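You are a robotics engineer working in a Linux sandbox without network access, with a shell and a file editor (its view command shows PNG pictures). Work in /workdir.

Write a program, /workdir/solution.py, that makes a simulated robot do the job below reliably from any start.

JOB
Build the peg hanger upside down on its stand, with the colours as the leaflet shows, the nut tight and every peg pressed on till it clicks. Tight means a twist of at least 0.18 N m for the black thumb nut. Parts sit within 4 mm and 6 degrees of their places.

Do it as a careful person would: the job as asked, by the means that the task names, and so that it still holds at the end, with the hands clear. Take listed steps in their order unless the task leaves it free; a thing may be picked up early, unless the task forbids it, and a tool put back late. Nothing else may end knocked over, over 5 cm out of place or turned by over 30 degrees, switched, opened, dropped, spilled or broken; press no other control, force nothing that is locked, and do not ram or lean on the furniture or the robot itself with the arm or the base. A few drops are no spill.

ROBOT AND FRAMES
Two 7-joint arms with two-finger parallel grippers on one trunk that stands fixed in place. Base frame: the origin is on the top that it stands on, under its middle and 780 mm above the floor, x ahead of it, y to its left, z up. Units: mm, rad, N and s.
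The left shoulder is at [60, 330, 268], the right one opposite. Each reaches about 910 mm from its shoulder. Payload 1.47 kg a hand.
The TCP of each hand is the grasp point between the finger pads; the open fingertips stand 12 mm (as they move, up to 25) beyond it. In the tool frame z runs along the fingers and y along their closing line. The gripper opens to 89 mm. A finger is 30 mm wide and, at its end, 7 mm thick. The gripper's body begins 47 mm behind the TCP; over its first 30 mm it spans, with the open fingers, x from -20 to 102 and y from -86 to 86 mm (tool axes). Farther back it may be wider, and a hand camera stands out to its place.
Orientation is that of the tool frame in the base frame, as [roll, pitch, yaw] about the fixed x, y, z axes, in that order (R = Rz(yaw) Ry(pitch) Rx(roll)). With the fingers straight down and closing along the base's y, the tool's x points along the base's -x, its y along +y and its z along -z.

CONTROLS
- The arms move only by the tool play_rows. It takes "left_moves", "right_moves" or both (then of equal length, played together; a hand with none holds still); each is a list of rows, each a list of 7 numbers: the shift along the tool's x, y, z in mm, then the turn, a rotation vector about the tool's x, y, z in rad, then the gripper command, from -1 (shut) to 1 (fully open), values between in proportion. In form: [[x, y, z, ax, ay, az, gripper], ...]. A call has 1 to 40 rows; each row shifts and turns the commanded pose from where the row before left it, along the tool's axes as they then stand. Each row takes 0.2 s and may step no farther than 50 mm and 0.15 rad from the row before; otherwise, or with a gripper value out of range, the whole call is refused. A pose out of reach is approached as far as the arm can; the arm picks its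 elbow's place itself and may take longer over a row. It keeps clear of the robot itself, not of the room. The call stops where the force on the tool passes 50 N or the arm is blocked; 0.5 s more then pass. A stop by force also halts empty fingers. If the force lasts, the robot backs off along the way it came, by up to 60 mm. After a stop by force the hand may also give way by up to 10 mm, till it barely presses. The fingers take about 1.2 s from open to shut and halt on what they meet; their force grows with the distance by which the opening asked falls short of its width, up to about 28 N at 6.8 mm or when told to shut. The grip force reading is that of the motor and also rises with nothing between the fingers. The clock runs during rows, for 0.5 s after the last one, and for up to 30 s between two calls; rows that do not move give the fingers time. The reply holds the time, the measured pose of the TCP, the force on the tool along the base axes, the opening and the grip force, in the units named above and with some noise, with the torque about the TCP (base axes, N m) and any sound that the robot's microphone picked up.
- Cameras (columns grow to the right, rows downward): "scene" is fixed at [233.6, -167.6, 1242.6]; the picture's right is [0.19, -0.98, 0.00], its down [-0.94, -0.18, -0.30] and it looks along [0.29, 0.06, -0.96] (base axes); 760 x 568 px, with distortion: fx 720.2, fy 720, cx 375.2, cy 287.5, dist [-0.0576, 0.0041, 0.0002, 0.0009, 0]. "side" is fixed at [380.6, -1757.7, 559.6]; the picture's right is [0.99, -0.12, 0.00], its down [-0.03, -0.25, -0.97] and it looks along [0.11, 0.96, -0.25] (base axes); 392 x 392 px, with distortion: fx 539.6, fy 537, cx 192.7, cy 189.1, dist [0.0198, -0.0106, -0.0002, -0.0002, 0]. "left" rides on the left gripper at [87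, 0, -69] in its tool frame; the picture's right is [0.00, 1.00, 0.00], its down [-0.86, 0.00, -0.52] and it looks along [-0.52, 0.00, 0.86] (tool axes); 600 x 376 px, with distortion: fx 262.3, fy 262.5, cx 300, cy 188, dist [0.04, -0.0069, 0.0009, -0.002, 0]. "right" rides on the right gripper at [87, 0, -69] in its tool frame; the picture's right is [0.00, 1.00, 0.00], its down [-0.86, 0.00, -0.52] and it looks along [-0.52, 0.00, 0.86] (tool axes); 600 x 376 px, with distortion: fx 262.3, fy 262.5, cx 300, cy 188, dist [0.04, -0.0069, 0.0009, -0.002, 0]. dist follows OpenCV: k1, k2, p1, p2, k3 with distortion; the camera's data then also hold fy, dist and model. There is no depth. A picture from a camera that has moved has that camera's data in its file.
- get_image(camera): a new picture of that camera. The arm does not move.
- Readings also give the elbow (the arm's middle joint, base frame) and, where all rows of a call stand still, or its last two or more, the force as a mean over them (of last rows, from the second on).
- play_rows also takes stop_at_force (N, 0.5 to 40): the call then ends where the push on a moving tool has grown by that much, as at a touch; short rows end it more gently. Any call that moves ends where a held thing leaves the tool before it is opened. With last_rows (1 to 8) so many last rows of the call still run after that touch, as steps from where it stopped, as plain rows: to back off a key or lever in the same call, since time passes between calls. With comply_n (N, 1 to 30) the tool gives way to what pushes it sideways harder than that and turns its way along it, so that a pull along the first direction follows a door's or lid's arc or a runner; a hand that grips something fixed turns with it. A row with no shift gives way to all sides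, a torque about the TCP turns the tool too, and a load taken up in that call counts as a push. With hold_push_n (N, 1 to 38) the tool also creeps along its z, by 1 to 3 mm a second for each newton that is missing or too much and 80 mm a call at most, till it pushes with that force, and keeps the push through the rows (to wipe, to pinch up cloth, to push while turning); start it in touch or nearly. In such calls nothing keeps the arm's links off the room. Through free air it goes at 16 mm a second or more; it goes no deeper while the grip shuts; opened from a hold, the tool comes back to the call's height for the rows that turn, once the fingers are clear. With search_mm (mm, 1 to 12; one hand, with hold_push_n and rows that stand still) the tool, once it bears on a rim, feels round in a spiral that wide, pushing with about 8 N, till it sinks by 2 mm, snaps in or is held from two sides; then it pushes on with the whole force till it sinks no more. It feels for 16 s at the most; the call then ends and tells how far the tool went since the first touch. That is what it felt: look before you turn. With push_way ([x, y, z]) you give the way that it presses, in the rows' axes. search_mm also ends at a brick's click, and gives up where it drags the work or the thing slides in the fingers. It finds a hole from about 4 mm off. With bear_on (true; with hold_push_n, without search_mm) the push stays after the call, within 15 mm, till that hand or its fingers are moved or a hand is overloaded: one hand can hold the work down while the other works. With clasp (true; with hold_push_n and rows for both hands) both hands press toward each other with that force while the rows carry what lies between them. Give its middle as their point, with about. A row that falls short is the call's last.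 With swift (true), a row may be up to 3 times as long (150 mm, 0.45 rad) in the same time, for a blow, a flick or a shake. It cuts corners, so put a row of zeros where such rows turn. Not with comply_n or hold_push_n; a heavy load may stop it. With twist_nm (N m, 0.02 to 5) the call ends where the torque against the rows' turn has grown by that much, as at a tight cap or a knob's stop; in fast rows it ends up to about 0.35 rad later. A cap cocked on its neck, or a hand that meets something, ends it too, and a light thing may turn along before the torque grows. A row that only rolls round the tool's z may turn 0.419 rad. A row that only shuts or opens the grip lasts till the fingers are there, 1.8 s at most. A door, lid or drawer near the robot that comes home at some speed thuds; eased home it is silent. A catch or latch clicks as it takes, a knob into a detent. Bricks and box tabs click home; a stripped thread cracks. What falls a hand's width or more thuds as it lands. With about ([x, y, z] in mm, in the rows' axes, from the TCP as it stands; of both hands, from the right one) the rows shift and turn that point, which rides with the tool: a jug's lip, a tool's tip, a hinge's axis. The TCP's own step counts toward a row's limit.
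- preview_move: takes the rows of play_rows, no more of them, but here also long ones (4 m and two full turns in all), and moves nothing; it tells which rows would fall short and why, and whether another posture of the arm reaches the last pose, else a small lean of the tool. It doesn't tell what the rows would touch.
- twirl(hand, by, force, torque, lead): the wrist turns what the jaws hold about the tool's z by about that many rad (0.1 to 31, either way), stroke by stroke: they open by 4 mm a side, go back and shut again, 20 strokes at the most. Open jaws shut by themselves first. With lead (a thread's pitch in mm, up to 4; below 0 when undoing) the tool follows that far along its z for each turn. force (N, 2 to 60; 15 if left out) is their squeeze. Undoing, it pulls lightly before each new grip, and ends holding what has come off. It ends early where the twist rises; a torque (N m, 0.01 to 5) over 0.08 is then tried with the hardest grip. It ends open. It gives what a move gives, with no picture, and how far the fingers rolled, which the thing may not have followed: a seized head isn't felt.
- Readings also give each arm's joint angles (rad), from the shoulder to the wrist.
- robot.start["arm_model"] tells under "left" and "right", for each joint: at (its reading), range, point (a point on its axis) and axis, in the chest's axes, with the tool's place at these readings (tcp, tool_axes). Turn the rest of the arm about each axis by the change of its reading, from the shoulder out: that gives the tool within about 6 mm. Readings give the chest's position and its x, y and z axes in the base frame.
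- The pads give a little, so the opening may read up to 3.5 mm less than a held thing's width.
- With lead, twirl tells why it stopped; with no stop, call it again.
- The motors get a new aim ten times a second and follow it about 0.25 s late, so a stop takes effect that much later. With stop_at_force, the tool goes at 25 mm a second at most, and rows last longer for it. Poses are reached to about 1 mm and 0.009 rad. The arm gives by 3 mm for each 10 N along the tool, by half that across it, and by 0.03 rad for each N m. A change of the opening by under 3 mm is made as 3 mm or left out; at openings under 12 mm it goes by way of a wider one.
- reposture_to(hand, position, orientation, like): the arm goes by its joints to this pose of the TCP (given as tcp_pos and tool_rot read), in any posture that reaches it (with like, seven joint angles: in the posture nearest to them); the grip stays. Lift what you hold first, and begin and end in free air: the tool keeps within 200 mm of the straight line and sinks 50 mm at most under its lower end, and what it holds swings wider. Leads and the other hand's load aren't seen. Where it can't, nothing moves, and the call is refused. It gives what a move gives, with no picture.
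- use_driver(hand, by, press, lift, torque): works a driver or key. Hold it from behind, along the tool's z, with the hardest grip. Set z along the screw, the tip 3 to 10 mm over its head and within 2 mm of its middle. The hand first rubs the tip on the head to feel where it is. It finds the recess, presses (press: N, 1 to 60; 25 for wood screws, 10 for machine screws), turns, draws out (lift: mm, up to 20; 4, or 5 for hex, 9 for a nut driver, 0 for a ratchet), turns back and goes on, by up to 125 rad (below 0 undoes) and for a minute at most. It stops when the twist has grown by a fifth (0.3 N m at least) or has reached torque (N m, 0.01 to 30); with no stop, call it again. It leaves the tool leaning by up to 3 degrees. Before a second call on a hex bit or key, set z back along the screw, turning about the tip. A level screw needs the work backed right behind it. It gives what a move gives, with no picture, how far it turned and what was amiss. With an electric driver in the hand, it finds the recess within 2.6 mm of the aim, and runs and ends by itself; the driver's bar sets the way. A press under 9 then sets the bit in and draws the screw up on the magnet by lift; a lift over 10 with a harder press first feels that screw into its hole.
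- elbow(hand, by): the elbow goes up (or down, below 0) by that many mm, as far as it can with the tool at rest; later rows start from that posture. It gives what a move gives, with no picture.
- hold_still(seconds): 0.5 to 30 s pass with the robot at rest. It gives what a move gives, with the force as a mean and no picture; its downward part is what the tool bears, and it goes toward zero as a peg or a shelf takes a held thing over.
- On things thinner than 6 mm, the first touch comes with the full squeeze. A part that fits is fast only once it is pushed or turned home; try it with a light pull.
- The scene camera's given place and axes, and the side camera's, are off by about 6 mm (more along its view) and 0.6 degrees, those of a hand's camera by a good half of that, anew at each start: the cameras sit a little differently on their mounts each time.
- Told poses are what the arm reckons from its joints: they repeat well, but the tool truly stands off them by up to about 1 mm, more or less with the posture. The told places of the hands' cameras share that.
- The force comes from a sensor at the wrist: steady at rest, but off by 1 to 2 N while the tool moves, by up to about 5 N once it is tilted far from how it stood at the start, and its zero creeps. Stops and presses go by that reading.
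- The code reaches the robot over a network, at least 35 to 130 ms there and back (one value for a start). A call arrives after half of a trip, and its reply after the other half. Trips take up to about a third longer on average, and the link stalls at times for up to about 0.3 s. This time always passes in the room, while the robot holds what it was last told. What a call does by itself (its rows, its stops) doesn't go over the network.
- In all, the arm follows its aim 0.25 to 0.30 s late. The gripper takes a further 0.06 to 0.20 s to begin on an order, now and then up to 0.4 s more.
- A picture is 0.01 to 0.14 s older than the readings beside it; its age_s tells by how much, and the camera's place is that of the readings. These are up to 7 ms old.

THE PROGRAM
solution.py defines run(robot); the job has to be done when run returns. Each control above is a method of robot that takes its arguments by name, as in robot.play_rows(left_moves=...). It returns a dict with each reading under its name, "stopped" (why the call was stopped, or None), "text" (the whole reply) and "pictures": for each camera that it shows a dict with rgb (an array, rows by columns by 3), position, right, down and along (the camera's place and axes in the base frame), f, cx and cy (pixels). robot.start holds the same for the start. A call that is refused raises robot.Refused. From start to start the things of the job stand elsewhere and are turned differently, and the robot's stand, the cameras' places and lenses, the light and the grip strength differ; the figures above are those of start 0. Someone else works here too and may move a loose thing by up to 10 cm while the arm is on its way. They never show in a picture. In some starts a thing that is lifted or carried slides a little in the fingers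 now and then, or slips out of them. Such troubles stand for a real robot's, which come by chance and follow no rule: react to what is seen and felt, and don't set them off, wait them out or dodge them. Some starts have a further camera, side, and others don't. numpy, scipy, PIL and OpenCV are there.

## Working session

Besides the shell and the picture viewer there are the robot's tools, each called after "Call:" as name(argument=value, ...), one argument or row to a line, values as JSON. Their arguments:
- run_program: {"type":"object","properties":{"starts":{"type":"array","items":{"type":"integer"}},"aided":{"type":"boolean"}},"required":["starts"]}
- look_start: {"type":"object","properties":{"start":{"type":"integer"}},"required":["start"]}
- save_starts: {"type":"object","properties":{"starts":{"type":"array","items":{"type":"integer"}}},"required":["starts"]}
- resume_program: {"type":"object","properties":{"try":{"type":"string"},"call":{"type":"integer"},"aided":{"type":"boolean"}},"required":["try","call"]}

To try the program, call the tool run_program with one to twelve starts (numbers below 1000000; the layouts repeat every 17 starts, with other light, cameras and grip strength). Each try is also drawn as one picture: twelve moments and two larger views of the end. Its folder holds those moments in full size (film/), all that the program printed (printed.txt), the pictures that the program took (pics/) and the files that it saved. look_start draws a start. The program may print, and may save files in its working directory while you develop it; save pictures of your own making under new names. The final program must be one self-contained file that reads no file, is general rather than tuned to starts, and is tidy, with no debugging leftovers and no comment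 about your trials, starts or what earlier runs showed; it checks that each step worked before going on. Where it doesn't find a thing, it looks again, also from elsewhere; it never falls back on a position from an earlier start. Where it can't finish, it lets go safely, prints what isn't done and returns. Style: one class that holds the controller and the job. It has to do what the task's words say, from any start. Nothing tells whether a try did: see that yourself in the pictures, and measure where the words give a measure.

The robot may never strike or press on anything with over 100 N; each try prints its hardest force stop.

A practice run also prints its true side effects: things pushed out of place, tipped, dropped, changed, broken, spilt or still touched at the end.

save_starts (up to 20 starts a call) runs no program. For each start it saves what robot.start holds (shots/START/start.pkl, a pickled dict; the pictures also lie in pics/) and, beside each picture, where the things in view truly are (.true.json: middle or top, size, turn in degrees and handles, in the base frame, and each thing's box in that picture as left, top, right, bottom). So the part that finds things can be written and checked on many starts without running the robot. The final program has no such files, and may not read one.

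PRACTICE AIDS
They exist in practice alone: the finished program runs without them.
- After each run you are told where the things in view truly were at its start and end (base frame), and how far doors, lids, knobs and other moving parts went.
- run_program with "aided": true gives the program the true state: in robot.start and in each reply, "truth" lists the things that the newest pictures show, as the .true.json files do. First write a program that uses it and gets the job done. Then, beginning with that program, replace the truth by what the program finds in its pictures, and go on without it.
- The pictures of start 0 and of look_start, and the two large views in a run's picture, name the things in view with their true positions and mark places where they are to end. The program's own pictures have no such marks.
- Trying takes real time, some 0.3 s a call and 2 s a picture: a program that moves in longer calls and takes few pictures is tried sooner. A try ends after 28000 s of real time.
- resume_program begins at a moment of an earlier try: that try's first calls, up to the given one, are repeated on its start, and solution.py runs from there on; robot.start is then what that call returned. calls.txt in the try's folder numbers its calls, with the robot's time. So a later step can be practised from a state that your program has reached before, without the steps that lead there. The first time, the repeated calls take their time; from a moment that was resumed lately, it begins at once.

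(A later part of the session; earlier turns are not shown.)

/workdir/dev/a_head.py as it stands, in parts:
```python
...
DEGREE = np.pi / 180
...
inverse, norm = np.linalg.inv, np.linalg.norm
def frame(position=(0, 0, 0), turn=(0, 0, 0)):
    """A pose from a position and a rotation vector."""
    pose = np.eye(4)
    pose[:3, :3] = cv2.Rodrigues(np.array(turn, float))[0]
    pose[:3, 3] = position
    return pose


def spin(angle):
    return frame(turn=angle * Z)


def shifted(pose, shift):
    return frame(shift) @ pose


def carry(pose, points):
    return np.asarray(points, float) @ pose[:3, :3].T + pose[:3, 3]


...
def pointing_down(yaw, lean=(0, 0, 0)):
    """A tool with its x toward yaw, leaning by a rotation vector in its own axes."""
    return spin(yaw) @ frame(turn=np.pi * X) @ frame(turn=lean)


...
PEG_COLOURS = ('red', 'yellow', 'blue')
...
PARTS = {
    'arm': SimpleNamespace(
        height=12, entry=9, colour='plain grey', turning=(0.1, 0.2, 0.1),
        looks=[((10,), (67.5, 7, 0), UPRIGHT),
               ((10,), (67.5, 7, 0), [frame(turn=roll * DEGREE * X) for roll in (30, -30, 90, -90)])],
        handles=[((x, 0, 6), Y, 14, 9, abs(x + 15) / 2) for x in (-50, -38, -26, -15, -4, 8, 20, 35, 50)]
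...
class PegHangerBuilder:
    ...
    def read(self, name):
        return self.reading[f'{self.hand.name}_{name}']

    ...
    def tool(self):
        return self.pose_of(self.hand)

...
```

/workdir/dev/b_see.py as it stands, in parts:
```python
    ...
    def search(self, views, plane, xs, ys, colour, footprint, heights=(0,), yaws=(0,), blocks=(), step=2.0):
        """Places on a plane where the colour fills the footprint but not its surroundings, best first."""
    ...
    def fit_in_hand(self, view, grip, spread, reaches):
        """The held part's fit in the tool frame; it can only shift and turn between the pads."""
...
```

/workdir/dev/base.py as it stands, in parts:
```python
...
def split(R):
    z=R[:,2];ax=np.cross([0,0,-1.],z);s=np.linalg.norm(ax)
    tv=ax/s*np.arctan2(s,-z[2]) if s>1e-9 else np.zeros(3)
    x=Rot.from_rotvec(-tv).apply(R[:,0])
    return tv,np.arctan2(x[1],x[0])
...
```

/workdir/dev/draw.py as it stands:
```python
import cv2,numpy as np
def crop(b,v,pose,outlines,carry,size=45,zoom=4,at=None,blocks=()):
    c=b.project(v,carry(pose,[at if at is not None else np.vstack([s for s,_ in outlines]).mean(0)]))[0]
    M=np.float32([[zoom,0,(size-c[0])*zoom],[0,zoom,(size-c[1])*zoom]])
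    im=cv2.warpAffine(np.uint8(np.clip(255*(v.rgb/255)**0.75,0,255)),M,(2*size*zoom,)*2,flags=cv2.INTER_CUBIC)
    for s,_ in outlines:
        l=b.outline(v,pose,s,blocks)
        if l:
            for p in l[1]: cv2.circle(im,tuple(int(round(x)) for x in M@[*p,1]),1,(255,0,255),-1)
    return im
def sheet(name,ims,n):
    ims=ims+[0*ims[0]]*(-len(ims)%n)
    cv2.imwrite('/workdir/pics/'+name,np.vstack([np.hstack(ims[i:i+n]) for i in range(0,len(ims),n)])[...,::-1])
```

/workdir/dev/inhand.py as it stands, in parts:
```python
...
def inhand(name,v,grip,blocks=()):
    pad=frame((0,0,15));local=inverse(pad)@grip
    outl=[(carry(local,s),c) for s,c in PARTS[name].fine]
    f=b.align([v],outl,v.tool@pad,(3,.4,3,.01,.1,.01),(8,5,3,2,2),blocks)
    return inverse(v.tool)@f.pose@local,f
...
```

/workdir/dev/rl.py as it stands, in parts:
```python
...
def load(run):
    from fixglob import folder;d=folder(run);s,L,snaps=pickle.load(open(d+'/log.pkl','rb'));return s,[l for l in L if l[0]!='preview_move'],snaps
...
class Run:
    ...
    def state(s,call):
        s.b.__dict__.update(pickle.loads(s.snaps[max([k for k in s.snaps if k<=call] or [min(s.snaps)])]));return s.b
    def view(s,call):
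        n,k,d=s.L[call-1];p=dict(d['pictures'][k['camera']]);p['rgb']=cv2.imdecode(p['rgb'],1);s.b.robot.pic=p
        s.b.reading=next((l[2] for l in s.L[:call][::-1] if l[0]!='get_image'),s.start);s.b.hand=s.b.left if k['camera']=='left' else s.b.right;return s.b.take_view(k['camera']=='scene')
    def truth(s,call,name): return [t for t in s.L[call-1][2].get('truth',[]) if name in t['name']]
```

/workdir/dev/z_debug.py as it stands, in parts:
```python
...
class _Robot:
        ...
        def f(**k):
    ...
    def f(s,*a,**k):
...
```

```bash
cd /workdir/runs; python - <<'E'
import glob,re
for d in sorted(glob.glob('0[23][0-9]_*')):
    try: L=open(d+'/trace.txt').read().split('\n')
    except: continue
    name='';first=False;c=0;pic=0
    for i,l in enumerate(L):
        l=l.strip()
        m=re.match(r'#(\d+)',l)
        if m: c=int(m[1])
        m=re.match(r'> pick ([a-z]+)',l)
        if m: name=m[1];first=True
        if l.startswith('= measure_grip') and first:
            first=False
            m=re.search(r'None (\S+) n(\d+) (\S+) n(\d+) slid (\[.*?\]) now (\S+ \S+ \S+ \S+ t\S+\))TRUE.* (t\d+) d(\[.*?\])',l)
            if m:
                dd=[float(x) for x in m[8][1:-1].split()]
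                took=float(m[3])>float(m[1])+.15 and int(m[4])>int(m[2])+12
                if took or max(map(abs,dd))>2.6: print(d,c+1,name,'TOOK' if took else '',*m.groups())
E
```

```text
021_start1 221 red  0.50 7 0.43 6 [-0.1 -0.  -0.1] P(463.7 -61.7 189.9 y44.9 t0.3) t0 [-2.8 -2.4 -0.9]
021_start14 489 blue  0.54 7 1.00 15 [-2.5 -0.  -2.6] P(584.5 -35.9 165.6 y-0.3 t0.2) t0 [-4.5 -0.2  1.4]
023_start10 116 arm TOOK 0.62 88 0.79 112 [-0.4  0.   2. ] P(570.4 -40.1 164.2 y-1.1 t3.0) t3 [1.  0.1 0.8]
023_start3 42 arm TOOK 0.72 97 0.97 133 [-0.4 -0.4  1.2] P(394.3 -259.2 71.0 y-135.4 t1.3) t2 [1.  0.2 1. ]
023_start3 62 arm TOOK 0.42 60 0.60 81 [2.2 0.1 2.3] P(489.8 40.9 166.6 y90.0 t5.0) t4 [ 0.3  1.2 -0.5]
023_start6 304 red  0.46 6 0.54 7 [-1.7  0.  -2.2] P(462.7 -64.2 186.9 y45.1 t0.1) t0 [-3.7 -3.7  0.1]
025_start15 310 arm TOOK 0.47 81 0.87 144 [-7.6  0.4  1.9] P(571.9 -26.1 165.2 y-2.0 t21.1) t30 [ 0.  -0.5 -0.5]
027_start100 110 arm  0.23 30 0.27 38 [-6.5  0.  -8.1] P(421.1 -38.2 169.1 y-178.6 t0.4) t0 [86.9  0.3 -1.1]
027_start100 242 arm  0.82 94 0.82 94 [ 1.  -0.  -1.3] P(492.9 -96.2 165.9 y-90.0 t0.2) t1 [ 0.1 -2.8 -0.9]
027_start101 66 arm  0.59 88 0.59 86 [ 2.   0.  -1.9] P(490.1 41.4 165.3 y89.9 t0.2) t0 [-0.1 -0.4  3.7]
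027_start101 91 arm  0.63 92 0.65 95 [ 0.8  0.  -0.9] P(409.9 -39.0 165.6 y179.5 t0.1) t0 [ 0.1 -0.   3.4]
027_start101 116 arm  0.81 111 0.79 108 [-0.3  0.   0.3] P(490.2 -130.4 166.6 y-90.3 t0.4) t1 [-0.2  0.4  3.4]
027_start101 149 arm  0.72 104 0.72 102 [ 0.3 -0.  -0.6] P(589.9 -40.5 161.3 y-1.1 t0.1) t0 [1.  0.5 3.7]
027_start101 174 disc  0.96 122 0.95 121 [ 0.4  0.  -0.6] P(504.4 -22.7 196.1 y89.4 t0.5) t0 [0.6 0.7 2.9]
027_start101 198 nut  0.68 39 0.75 43 [0.2 0.  0.1] P(490.3 -17.6 195.7 y-165.3 t0.4) t1 [-0.4  1.6  2.8]
027_start101 254 red  1.00 25 1.00 25 [-0.1 -0.   0.2] P(487.3 -37.9 199.9 y42.7 t0.1) t0 [ 0.7 -0.1  3.1]
027_start101 284 yellow  1.00 24 0.96 23 [-0.5 -0.   0.9] P(491.6 35.6 177.3 y88.3 t0.3) t1 [0.3 1.4 2.7]
027_start101 315 yellow  1.00 14 1.00 15 [ 0.1 -0.   0.2] P(393.9 -36.8 172.8 y-1.2 t0.2) t0 [ 1.1 -0.3  3.2]
027_start101 344 yellow  1.00 15 1.00 13 [0. 0. 0.] P(487.7 -84.8 169.7 y-91.2 t0.1) t0 [ 0.3 -0.2  3.3]
027_start101 373 yellow  1.00 13 1.00 13 [-0.1 -0.   0. ] P(536.3 -42.2 170.2 y-2.0 t0.4) t0 [0.6 0.1 2.8]
027_start101 402 blue  0.80 20 0.96 23 [ 0.8 -0.  -1.3] P(493.2 93.8 177.0 y88.3 t0.3) t0 [0.8 1.4 3. ]
027_start101 431 blue  1.00 24 1.00 24 [ 0.1 -0.  -0.1] P(357.5 -36.9 176.0 y179.6 t0.3) t1 [-0.6 -0.2  3. ]
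027_start101 462 blue  1.00 17 0.94 16 [ 0.1 -0.   0. ] P(487.1 -161.1 174.9 y-90.9 t0.3) t0 [0.8 0.1 3.1]
027_start101 491 blue  0.88 15 0.94 16 [ 0.3 -0.  -0. ] P(612.5 -43.8 175.7 y-2.5 t0.0) t0 [ 1.5 -0.3  3.3]
027_start105 88 arm TOOK 0.44 62 0.62 84 [2.4 0.  2.1] P(490.0 40.8 166.4 y90.6 t5.1) t4 [-0.   0.3 -2.3]
027_start105 453 blue  0.71 17 1.00 25 [-0. -0.  1.] P(497.3 94.2 179.9 y87.0 t0.3) t0 [ 1.5 -0.2 -2.9]
027_start106 88 arm  0.36 51 0.46 65 [-0.2 -0.  -1.2] P(492.4 42.3 166.9 y89.4 t0.3) t6 [-0.3  0.7 -4.9]
027_start110 191 nut TOOK 0.10 6 0.49 31 [-3.6  0.2  0.3] P(513.7 -60.2 194.9 y88.7 t3.1) t0 [-3.5  1.9  1.6]
031_start112 311 yellow  0.88 22 0.96 24 [ 1.5  0.  -2.8] P(491.3 36.9 177.3 y87.9 t0.2) t0 [0.8 0.1 2.7]
031_start113 117 arm TOOK 0.13 23 0.44 76 [ 2.4 -0.5  2.9] P(491.2 -149.4 157.4 y-89.6 t7.6) t8 [-0.2  1.7  0.7]
031_start114 479 blue  0.69 18 1.00 26 [0.2 0.  0.8] P(356.5 -37.7 181.2 y-179.2 t0.3) t0 [-1.5 -1.5 -3.2]
031_start242 89 arm TOOK 0.48 63 0.65 80 [ 2.1 -0.   1.5] P(491.8 40.2 165.4 y89.8 t4.6) t4 [ 0.1  1.  -0.4]
031_start258 601 blue  1.00 14 1.00 14 [-0. -0. -0.] P(612.7 -39.3 179.3 y-0.7 t0.1) t1 [-2.7  1.2  0.7]
034_start254 532 blue TOOK 0.25 6 0.76 19 [ 0.6 -0.1  1.4] P(358.0 -32.1 177.0 y177.6 t0.1) t0 [-1.9 -1.9  1. ]
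035_start115 518 blue  1.00 17 1.00 17 [ 0.  -0.   0.1] P(608.2 -39.5 178.0 y-1.0 t0.4) t0 [ 2.7 -0.7  1. ]
036_start116 224 nut TOOK 0.21 13 0.44 27 [-2.  -0.2  4.1] P(509.2 -57.6 190.7 y88.7 t0.4) t0 [-0.1  0.6  4.8]
036_start116 528 blue TOOK 0.38 10 1.00 28 [0.6 0.  1.3] P(491.2 93.5 177.4 y89.2 t0.4) t0 [ 0.6  0.6 -0.4]
036_start306 265 nut TOOK 0.27 13 0.58 30 [1.6 0.  0.7] P(368.8 -373.6 87.2 y89.3 t79.9) t40 [ 0.1 -0.8 -1.3]
036_start311 460 blue TOOK 0.52 14 1.00 28 [0.3 0.  1.4] P(358.6 -39.2 176.9 y-178.5 t0.4) t0 [-1.8  0.1  0.1]
038_start324 174 arm  0.86 124 0.85 123 [ 0.1 -0.  -0.2] P(566.9 -37.2 167.2 y0.1 t0.1) t1 [1.1 0.2 2.8]
038_start332 298 yellow TOOK 0.41 11 0.78 28 [ 5.8 -0.   2.4] P(492.7 30.1 176.0 y86.6 t4.7) t0 [-0.9  4.4 -9.9]
038_start336 385 yellow  0.87 13 1.00 15 [-0.3  0.  -0.1] P(396.5 -34.7 175.5 y-1.1 t0.1) t0 [-3.5 -1.3 -0.5]
038_start337 173 arm TOOK 0.61 87 0.81 114 [-0.6  0.4  3.3] P(569.4 -38.0 163.9 y0.1 t4.5) t5 [-0.2  0.1  1.1]
038_start337 223 nut TOOK 0.03 2 0.44 27 [-5.6  0.3  0.4] P(509.6 -56.6 194.5 y90.1 t0.1) t0 [-0.6 -0.4  1. ]
038_start353 122 arm TOOK 0.53 79 0.79 115 [0.4 0.1 2.1] P(488.8 -126.9 167.0 y-90.2 t2.6) t3 [-0.7 -0.6 -2. ]
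```

```bash
cd /workdir/dev; cat > s1.py <<'E'
from rl import *
R=Run('038_start332');b=R.state(286)
ims=[]
for c in (294,298,308,318):
    v=R.view(c);t=min(R.truth(c,'yellow'),key=lambda t:norm(t['centre']-v.tool[:3,3]))
    print(c,carry(inverse(v.tool),t['centre']),t['tilt'])
    grip=frame(60.1*Z,np.pi*X)@spin(np.pi)
    ims.append(crop(b,v,v.tool@grip,PARTS['yellow'].fine,carry,size=75,zoom=3))
sheet('c11_a.png',ims,4)
E
python s1.py
```

```text
294 [ 0.18  0.32 29.06] 1
298 [-0.    1.31 42.53] 0
308 [-2.97  1.   39.82] 14
318 [-8.43  1.28 37.25] 28
```

View /workdir/pics/c11_a.png

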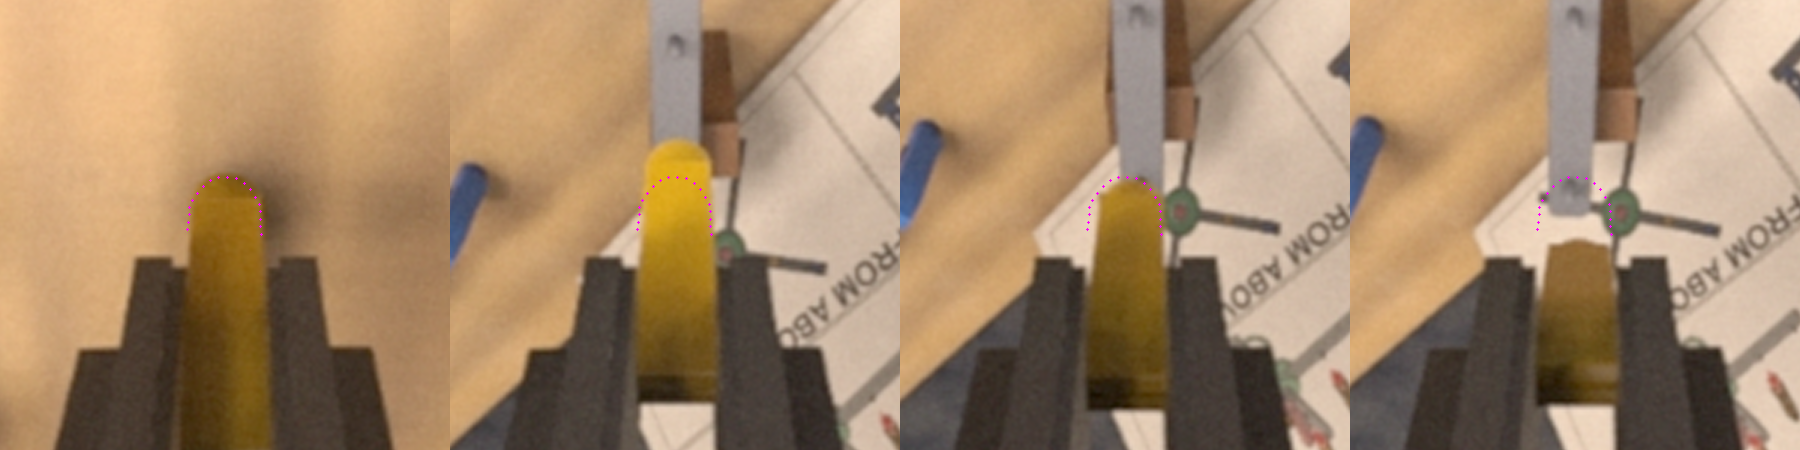

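```bash
cd /workdir/dev; cat > s2.py <<'E'
"""collect in-hand picture pairs (grip, later) with the truth"""
from rl import *
import re,os
out=[]
for d in sorted(glob.glob('/workdir/runs/03[1-8]_*')+glob.glob('/workdir/runs/027_*')):
    run=d.split('/')[-1]
    if run[:3] in('032','033','034','035','037'): continue
    R=Run(run);c=0;g=None
    for l in open(d+'/trace.txt'):
        l=l.strip();m=re.match(r'#(\d+)',l)
        if m: c=int(m[1])
        m=re.match(r'> pick ([a-z]+)',l)
        if m: name=m[1]
        m=re.match(r'= grip_confirmed -> True fit\(T\((\S+) (\S+) (\S+) y(\S+) p(\S+) r(\S+)\) (\S+)',l)
        if l.startswith('= grip_confirmed'): g=None
        if m:
            x,y,z,yaw,p,r,s=map(float,m.groups());g=(c+1,shifted(pointing_down(yaw*DEGREE,(r*DEGREE,p*DEGREE,0)),(x,y,z)));k=0
        if l.startswith('= measure_grip') and g:
            if R.L[c][0]!='get_image' or R.L[g[0]-1][0]!='get_image': print('skip',run,c);continue
            b=R.state(c);vs=[];ts=[]
            for cc in (g[0],c+1):
                v=R.view(cc);tt=R.truth(cc,name)
                if not tt: break
                t=min(tt,key=lambda t:norm(t['centre']-v.tool[:3,3]));ts.append((carry(inverse(v.tool),t['centre']),t['tilt']))
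                v.rgb=np.uint8(v.rgb);v.tone=None;v.wood=b.wood[b.hand.name];vs.append(v)
            else: out.append((run,c+1,name,k,g[1],vs,ts))
            k+=1
pickle.dump(out,open('/tmp/inhand.pkl','wb'));print(len(out))
E
time python s2.py
```

```text
542
real	0m17.805s
user	0m12.152s
sys	0m3.353s
```

```bash
cd /workdir/dev; cat > s3.py <<'E'
from rl import *
from types import SimpleNamespace as NS
D=pickle.load(open('/tmp/inhand.pkl','rb'));R=Run('038_start332');b=R.state(286)
def prep(v):
    v.rgb=np.float32(v.rgb);r,g,bl=cv2.split(np.log(cv2.GaussianBlur(v.rgb,(0,0),0.7)+8));v.tone=cv2.merge([r-g,bl-g,g])-v.wood;return v
def cases(names):
    for run,c,name,k,grip,vs,ts in D:
        if name in names:
            v0,v1=map(prep,vs);b.held=NS(name=name,pose=v0.tool@grip)
            f0=b.fit_in_hand(v0,grip,2,(8,5,3,2));mid=(10 if name=='arm' else PARTS[name].height/2)*Z
            yield run,c,name,k,f0,v1,ts[1][0]-ts[0][0],ts[1][1],lambda f:carry(f.pose,mid)-carry(f0.pose,mid)
if __name__=='__main__':
  n=0
  for run,c,name,k,f0,v,true,tilt,move in cases(PEG_COLOURS):
    down=-v.tool[2,:3]*(1,0,1);n+=1
    fs=[b.fit_in_hand(v,shifted(f0.pose,d*down),0.4,(3,2,2)) for d in np.arange(0,21,1.5)]
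    kept=fs[0];best=max(fs,key=lambda f:f.support*min(f.count,kept.count+99));gen=b.fit_in_hand(v,f0.pose,4,(14,9,5,3,2))
    if best.support>kept.support+0.08 or norm(true[[0,2]])>2 or kept.support<0.8:
        print(run,c,name[0],k,'true',true[[0,2]],tilt,'grip %.2f n%d kept %.2f n%d | best %.2f n%d'%(f0.support,f0.count,kept.support,kept.count,best.support,best.count),move(best)[[0,2]],'| gen %.2f n%d'%(gen.support,gen.count),move(gen)[[0,2]])
  print(n)
E
time python s3.py
```

```text
031_start100 278 r 0 true [0.57 0.41] 1 grip 0.96 n22 kept 0.71 n17 | best 0.71 n17 [-0.03 -0.02] | gen 0.88 n21 [-0.17 -1.28]
031_start100 370 y 0 true [2.72 1.48] 0 grip 0.93 n14 kept 1.00 n15 | best 1.00 n15 [0.01 0.02] | gen 1.00 n15 [-0.08  0.11]
031_start100 463 b 0 true [-2.55 -0.32] 0 grip 1.00 n25 kept 0.96 n24 | best 0.96 n24 [-0.   -0.01] | gen 0.96 n24 [ 0.12 -0.15]
031_start103 320 y 0 true [-0.09 -0.52] 0 grip 0.92 n24 kept 0.72 n18 | best 0.82 n23 [-0.05  2.95] | gen 1.00 n25 [-0.01 -1.63]
031_start109 289 r 0 true [-0.28  0.45] 0 grip 1.00 n27 kept 0.74 n20 | best 1.00 n27 [-0.14  1.36] | gen 1.00 n27 [0.27 0.75]
031_start109 317 y 0 true [ 0.73 -0.22] 0 grip 0.92 n24 kept 0.69 n18 | best 0.85 n22 [-0.15  1.33] | gen 0.92 n23 [ 0.03 -1.4 ]
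031_start109 379 y 0 true [2.01 1.75] 0 grip 1.00 n13 kept 1.00 n13 | best 1.00 n13 [0.02 0.06] | gen 1.00 n13 [-0.11  0.14]
031_start113 371 y 0 true [-1.59  1.24] 0 grip 0.85 n11 kept 0.85 n11 | best 1.00 n13 [-2.18  3.94] | gen 1.00 n13 [-0.08 -1.04]
031_start114 479 b 0 true [0.07 1.54] 0 grip 1.00 n25 kept 0.69 n18 | best 1.00 n26 [-0.02  1.45] | gen 1.00 n26 [0.51 0.88]
031_start226 380 y 0 true [-2.11 -2.05] 1 grip 1.00 n13 kept 1.00 n13 | best 1.00 n13 [0.04 0.07] | gen 1.00 n13 [-0.02  0.15]
031_start226 518 b 0 true [-2.42 -0.82] 0 grip 0.93 n13 kept 1.00 n14 | best 1.00 n14 [-0.04 -0.08] | gen 1.00 n14 [-0.01 -0.13]
031_start258 334 r 0 true [ 0.31 -0.04] 0 grip 0.92 n24 kept 0.69 n18 | best 0.69 n18 [-0.04 -0.02] | gen 0.92 n24 [-0.24 -1.43]
036_start116 497 y 0 true [-2.1  0. ] 1 grip 0.56 n23 kept 0.90 n38 | best 0.90 n38 [0.14 0.12] | gen 0.91 n39 [0.01 0.32]
036_start116 528 b 0 true [0.   1.77] 0 grip 0.85 n22 kept 0.54 n14 | best 1.00 n28 [0.22 1.76] | gen 1.00 n28 [0.82 1.35]
036_start307 508 b 0 true [-0.24  0.84] 0 grip 1.00 n29 kept 0.66 n19 | best 0.90 n27 [-0.15  1.31] | gen 0.90 n27 [0.44 0.59]
036_start310 357 y 0 true [2.25 0.45] 0 grip 1.00 n14 kept 1.00 n14 | best 1.00 n15 [-0.88  1.14] | gen 1.00 n15 [-0.1   0.19]
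036_start310 478 b 0 true [2.14 0.7 ] 0 grip 0.78 n14 kept 0.56 n10 | best 0.56 n10 [-0.05 -0.05] | gen 1.00 n17 [-0.08 -1.35]
036_start310 507 b 0 true [1.29 0.19] 0 grip 0.69 n11 kept 0.53 n9 | best 0.53 n9 [0.07 0.1 ] | gen 0.78 n14 [0.86 0.15]
036_start311 460 b 0 true [-1.93  2.2 ] 0 grip 1.00 n27 kept 0.52 n14 | best 1.00 n28 [0.17 1.67] | gen 1.00 n29 [0.48 1.47]
036_start312 373 y 0 true [-0.8  0.5] 0 grip 0.67 n10 kept 0.47 n7 | best 1.00 n14 [-0.54  1.43] | gen 1.00 n15 [0.11 0.67]
036_start314 293 r 0 true [0.51 0.14] 0 grip 0.92 n24 kept 0.77 n20 | best 0.77 n20 [-0.06 -0.03] | gen 0.82 n23 [-0.51 -1.33]
036_start315 281 r 0 true [-0.5  -0.12] 1 grip 0.96 n24 kept 0.72 n18 | best 0.72 n18 [-0.06 -0.02] | gen 0.87 n20 [-0.34 -2.79]
036_start316 254 r 0 true [ 0.07 -0.43] 0 grip 0.96 n24 kept 0.72 n18 | best 0.72 n18 [-0.06 -0.02] | gen 0.88 n22 [-0.44 -2.55]
036_start316 284 y 0 true [-0.1  -0.67] 0 grip 1.00 n26 kept 0.77 n20 | best 0.77 n20 [-0.07 -0.04] | gen 1.00 n25 [-0.17 -2.76]
036_start317 508 b 0 true [-0.22  2.15] 0 grip 1.00 n15 kept 0.56 n9 | best 1.00 n17 [-0.81  2.68] | gen 1.00 n16 [0.28 1.06]
038_start323 500 b 0 true [0.95 1.76] 0 grip 0.89 n25 kept 0.75 n21 | best 1.00 n29 [0.04 1.55] | gen 1.00 n29 [0.6  1.02]
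038_start324 326 y 0 true [1.28 1.74] 0 grip 1.00 n27 kept 0.74 n20 | best 0.93 n26 [-0.15  2.85] | gen 1.00 n28 [ 0.58 -1.95]
038_start326 448 y 0 true [-0.1  -0.61] 1 grip 0.86 n12 kept 0.43 n6 | best 0.43 n6 [-0.04 -0.04] | gen 0.73 n11 [-0.56 -1.16]
038_start328 290 r 0 true [-0.54  0.02] 0 grip 1.00 n27 kept 0.77 n20 | best 0.77 n20 [-0.04 -0.  ] | gen 0.81 n21 [-0.31 -1.21]
038_start328 381 y 0 true [-0.63 -0.88] 1 grip 0.93 n13 kept 0.50 n7 | best 0.53 n8 [-1.5   2.57] | gen 1.00 n13 [-0.36 -1.14]
038_start330 337 y 0 true [ 0.31 -0.22] 0 grip 0.86 n25 kept 0.71 n20 | best 0.79 n23 [-0.18  1.34] | gen 1.00 n28 [ 0.02 -1.12]
038_start330 396 y 0 true [1.87 1.  ] 1 grip 0.87 n13 kept 1.00 n15 | best 1.00 n15 [0.02 0.05] | gen 1.00 n15 [-0.14  0.16]
038_start332 298 y 0 true [-0.18 13.46] 0 grip 0.81 n22 kept 0.41 n11 | best 0.91 n32 [-0.05 13.52] | gen 0.78 n28 [3.22 2.76]
038_start332 308 y 1 true [-3.15 10.76] 14 grip 0.81 n22 kept 0.37 n10 | best 0.37 n10 [-0.08 -0.04] | gen 0.48 n13 [-0.82 -0.29]
038_start332 318 y 2 true [-8.61  8.19] 28 grip 0.81 n22 kept 0.00 n0 | best 0.18 n6 [ 0.77 10.33] | gen 0.00 n0 [-0. -0.]
038_start332 489 y 0 true [0.84 0.46] 0 grip 0.93 n13 kept 0.86 n12 | best 1.00 n14 [-1.77  2.42] | gen 0.92 n12 [0.13 0.48]
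038_start336 414 y 0 true [1.51 1.53] 0 grip 1.00 n15 kept 1.00 n15 | best 1.00 n15 [-0.03 -0.01] | gen 1.00 n15 [-0.14  0.05]
038_start336 503 b 0 true [-2.47  0.13] 0 grip 0.86 n24 kept 0.96 n26 | best 0.96 n26 [ 0.01 -0.  ] | gen 0.96 n26 [ 0.05 -0.02]
038_start336 534 b 0 true [1.94 0.85] 0 grip 0.95 n18 kept 1.00 n20 | best 1.00 n20 [-0.05 -0.14] | gen 1.00 n21 [ 0.05 -0.2 ]
038_start336 564 b 0 true [-0.17  0.3 ] 0 grip 0.68 n13 kept 0.67 n12 | best 0.67 n12 [-0.08 -0.14] | gen 0.95 n19 [ 1.16 -0.23]
038_start339 424 b 0 true [-0.97  1.86] 0 grip 1.00 n26 kept 0.72 n18 | best 1.00 n26 [0.11 1.6 ] | gen 1.00 n26 [0.64 1.06]
038_start339 516 b 0 true [-0.41 -0.41] 0 grip 0.75 n12 kept 0.69 n11 | best 0.69 n11 [ 0.02 -0.03] | gen 0.94 n17 [0.95 0.02]
038_start353 506 b 0 true [-0.82  0.46] 0 grip 1.00 n16 kept 0.65 n11 | best 1.00 n17 [-0.36  1.36] | gen 1.00 n17 [0.37 0.49]
297
real	0m27.844s
user	0m25.963s
sys	0m1.619s
```

```bash
cd /workdir/dev; cat > s4.py <<'E'
from s3 import *
n=0
for run,c,name,k,f0,v,true,tilt,move in cases(sys.argv[1:]):
    down=-v.tool[2,:3]*(1,0,1);n+=1
    kept,*sunk=[b.fit_in_hand(v,shifted(f0.pose,d*down),0.4,(3,2,2)) for d in np.arange(0,21,1.5)]
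    best=max(sunk,key=lambda f:f.support*f.count);gen=b.fit_in_hand(v,f0.pose,4,(14,9,5,3,2))
    ok=lambda s:(s.support>0.55 or s.count>50) and s.support>kept.support+0.15 and s.count>kept.count+12
    slid=max(best,gen,key=lambda f:f.support*f.count)
    if ok(best) or ok(gen) or norm(true[[0,2]])>3.3 or max(kept.support,slid.support)<0.5:
        print(run,c,name[0],k,'true',true[[0,2]].round(1),tilt,'grip %.2f n%d kept %.2f n%d | best %.2f n%d'%(f0.support,f0.count,kept.support,kept.count,best.support,best.count),move(best)[[0,2]].round(1),'| gen %.2f n%d'%(gen.support,gen.count),move(gen)[[0,2]].round(1),('SUNK' if slid is best else 'GEN') if ok(slid) else '')
print(n)
E
(python s4.py arm > /tmp/a.txt &  python s4.py disc nut red yellow blue > /tmp/b.txt; wait; cat /tmp/a.txt /tmp/b.txt)
```

```text
Still running in the background as job /tmp/bash_jobs.1000/e754fd9d7468 (pid 14753).
```

```bash
top -b -n1 | head -15; free -m; cat /tmp/a.txt /tmp/b.txt
```

```text
top - 04:26:49 up 22:53,  0 users,  load average: 4.68, 3.81, 2.20
Tasks: 84 total, 2 running, 79 sleep, 3 d-sleep, 0 stopped, 0 zombie
%Cpu(s):  0.2 us, 39.8 sy,  0.0 ni,  1.1 id, 12.0 wa,  0.0 hi,  2.4 si, 44.6 st 
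MiB Mem :   3984.7 total,     86.8 free,   3897.9 used,     57.2 buff/cache     
MiB Swap:      0.0 total,      0.0 free,      0.0 used.     86.8 avail Mem 

  PID USER      PR  NI    VIRT    RES    SHR S  %CPU  %MEM     TIME+ COMMAND
   51 root      20   0       0      0      0 R 100.0   0.0   6:07.44 kswapd0
14758 agent     20   0 2828964   2.3g   2840 D  31.0  58.8   1:54.18 python3.13
14757 agent     20   0 1896112   1.4g   2212 D  29.2  35.9   1:52.08 python3.13
  444 root      20   0   22640  12392   1960 D  16.1   0.3   8:55.88 python3.13
14779 agent     20   0    8484   3328   1068 R  10.1   0.1   0:00.57 top
  356 root       0 -20       0      0      0 I   7.2   0.0   0:22.02 kworker/1+
   24 root      20   0       0      0      0 S   0.6   0.0   0:01.89 ksoftirqd+
   41 root      20   0       0      0      0 S   0.6   0.0   0:04.48 kcompactd0
               total        used        free      shared  buff/cache   available
Mem:            3984        3891          93          13          51          93
Swap:              0           0           0
```

```bash
kill -- -$(cat /tmp/bash_jobs.1000/e754fd9d7468/pid); sleep 3; cd /workdir/dev; sed -i 's/^    v.rgb=np.float32(v.rgb);/    v=NS(**vars(v));v.rgb=np.float32(v.rgb);/' s3.py; (timeout 500 python s4.py arm > /tmp/a.txt &  timeout 500 python s4.py disc nut red yellow blue > /tmp/b.txt; wait; cat /tmp/a.txt /tmp/b.txt)
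```

```text
031_start113 117 a 0 true [0.7 3.8] 8 grip 0.86 n152 kept 0.13 n22 | best 0.36 n65 [5.5 9.1] | gen 0.45 n77 [3.3 2.5] GEN
031_start114 66 a 0 true [0.1 0.3] 0 grip 0.89 n107 kept 0.72 n86 | best 0.72 n87 [-0.3  1.1] | gen 0.87 n106 [ 2.3 -5.6] GEN
031_start242 89 a 0 true [-1.   2.2] 4 grip 0.95 n123 kept 0.49 n63 | best 0.33 n42 [-0.1  1.5] | gen 0.66 n81 [1.  1.5] GEN
036_start307 66 a 0 true [-0.3  0. ] 0 grip 0.91 n75 kept 0.74 n60 | best 0.74 n75 [-6.2 11.9] | gen 0.93 n75 [ 1.  -1.4] GEN
036_start318 65 a 0 true [-0.   0.6] 1 grip 0.81 n93 kept 0.76 n87 | best 0.71 n82 [-0.3  1.2] | gen 0.92 n107 [ 2.1 -6.1] GEN
038_start337 173 a 0 true [0.8 3.2] 5 grip 0.83 n117 kept 0.58 n82 | best 0.62 n88 [0.3 6. ] | gen 0.81 n114 [0.4 3.6] GEN
038_start353 122 a 0 true [1.4 3.7] 3 grip 0.90 n133 kept 0.55 n81 | best 0.69 n100 [1.1 5.8] | gen 0.79 n114 [0.8 2.3] GEN
171
036_start116 224 n 0 true [-1.5 -0.2] 0 grip 0.05 n3 kept 0.36 n22 | best 0.57 n35 [-4.2  8. ] | gen 0.52 n32 [-2.1  6.3] SUNK
036_start116 236 n 1 true [-3.1 -1.7] 1 grip 0.05 n3 kept 0.22 n14 | best 0.44 n27 [-1.4  2.6] | gen 0.44 n27 [-0.4  1.8] 
036_start116 528 b 0 true [0.  1.8] 0 grip 0.85 n22 kept 0.54 n14 | best 1.00 n28 [0.2 1.8] | gen 1.00 n28 [0.8 1.4] SUNK
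036_start311 460 b 0 true [-1.9  2.2] 0 grip 1.00 n27 kept 0.52 n14 | best 1.00 n28 [0.2 1.7] | gen 1.00 n29 [0.5 1.5] GEN
038_start332 298 y 0 true [-0.2 13.5] 0 grip 0.81 n22 kept 0.41 n11 | best 0.91 n32 [-0.1 13.5] | gen 0.78 n28 [3.2 2.8] SUNK
038_start332 308 y 1 true [-3.1 10.8] 14 grip 0.81 n22 kept 0.37 n10 | best 0.28 n10 [ 1.3 15. ] | gen 0.48 n13 [-0.8 -0.3] 
038_start332 318 y 2 true [-8.6  8.2] 28 grip 0.81 n22 kept 0.00 n0 | best 0.18 n6 [ 0.8 10.3] | gen 0.00 n0 [-0. -0.] 
371
```

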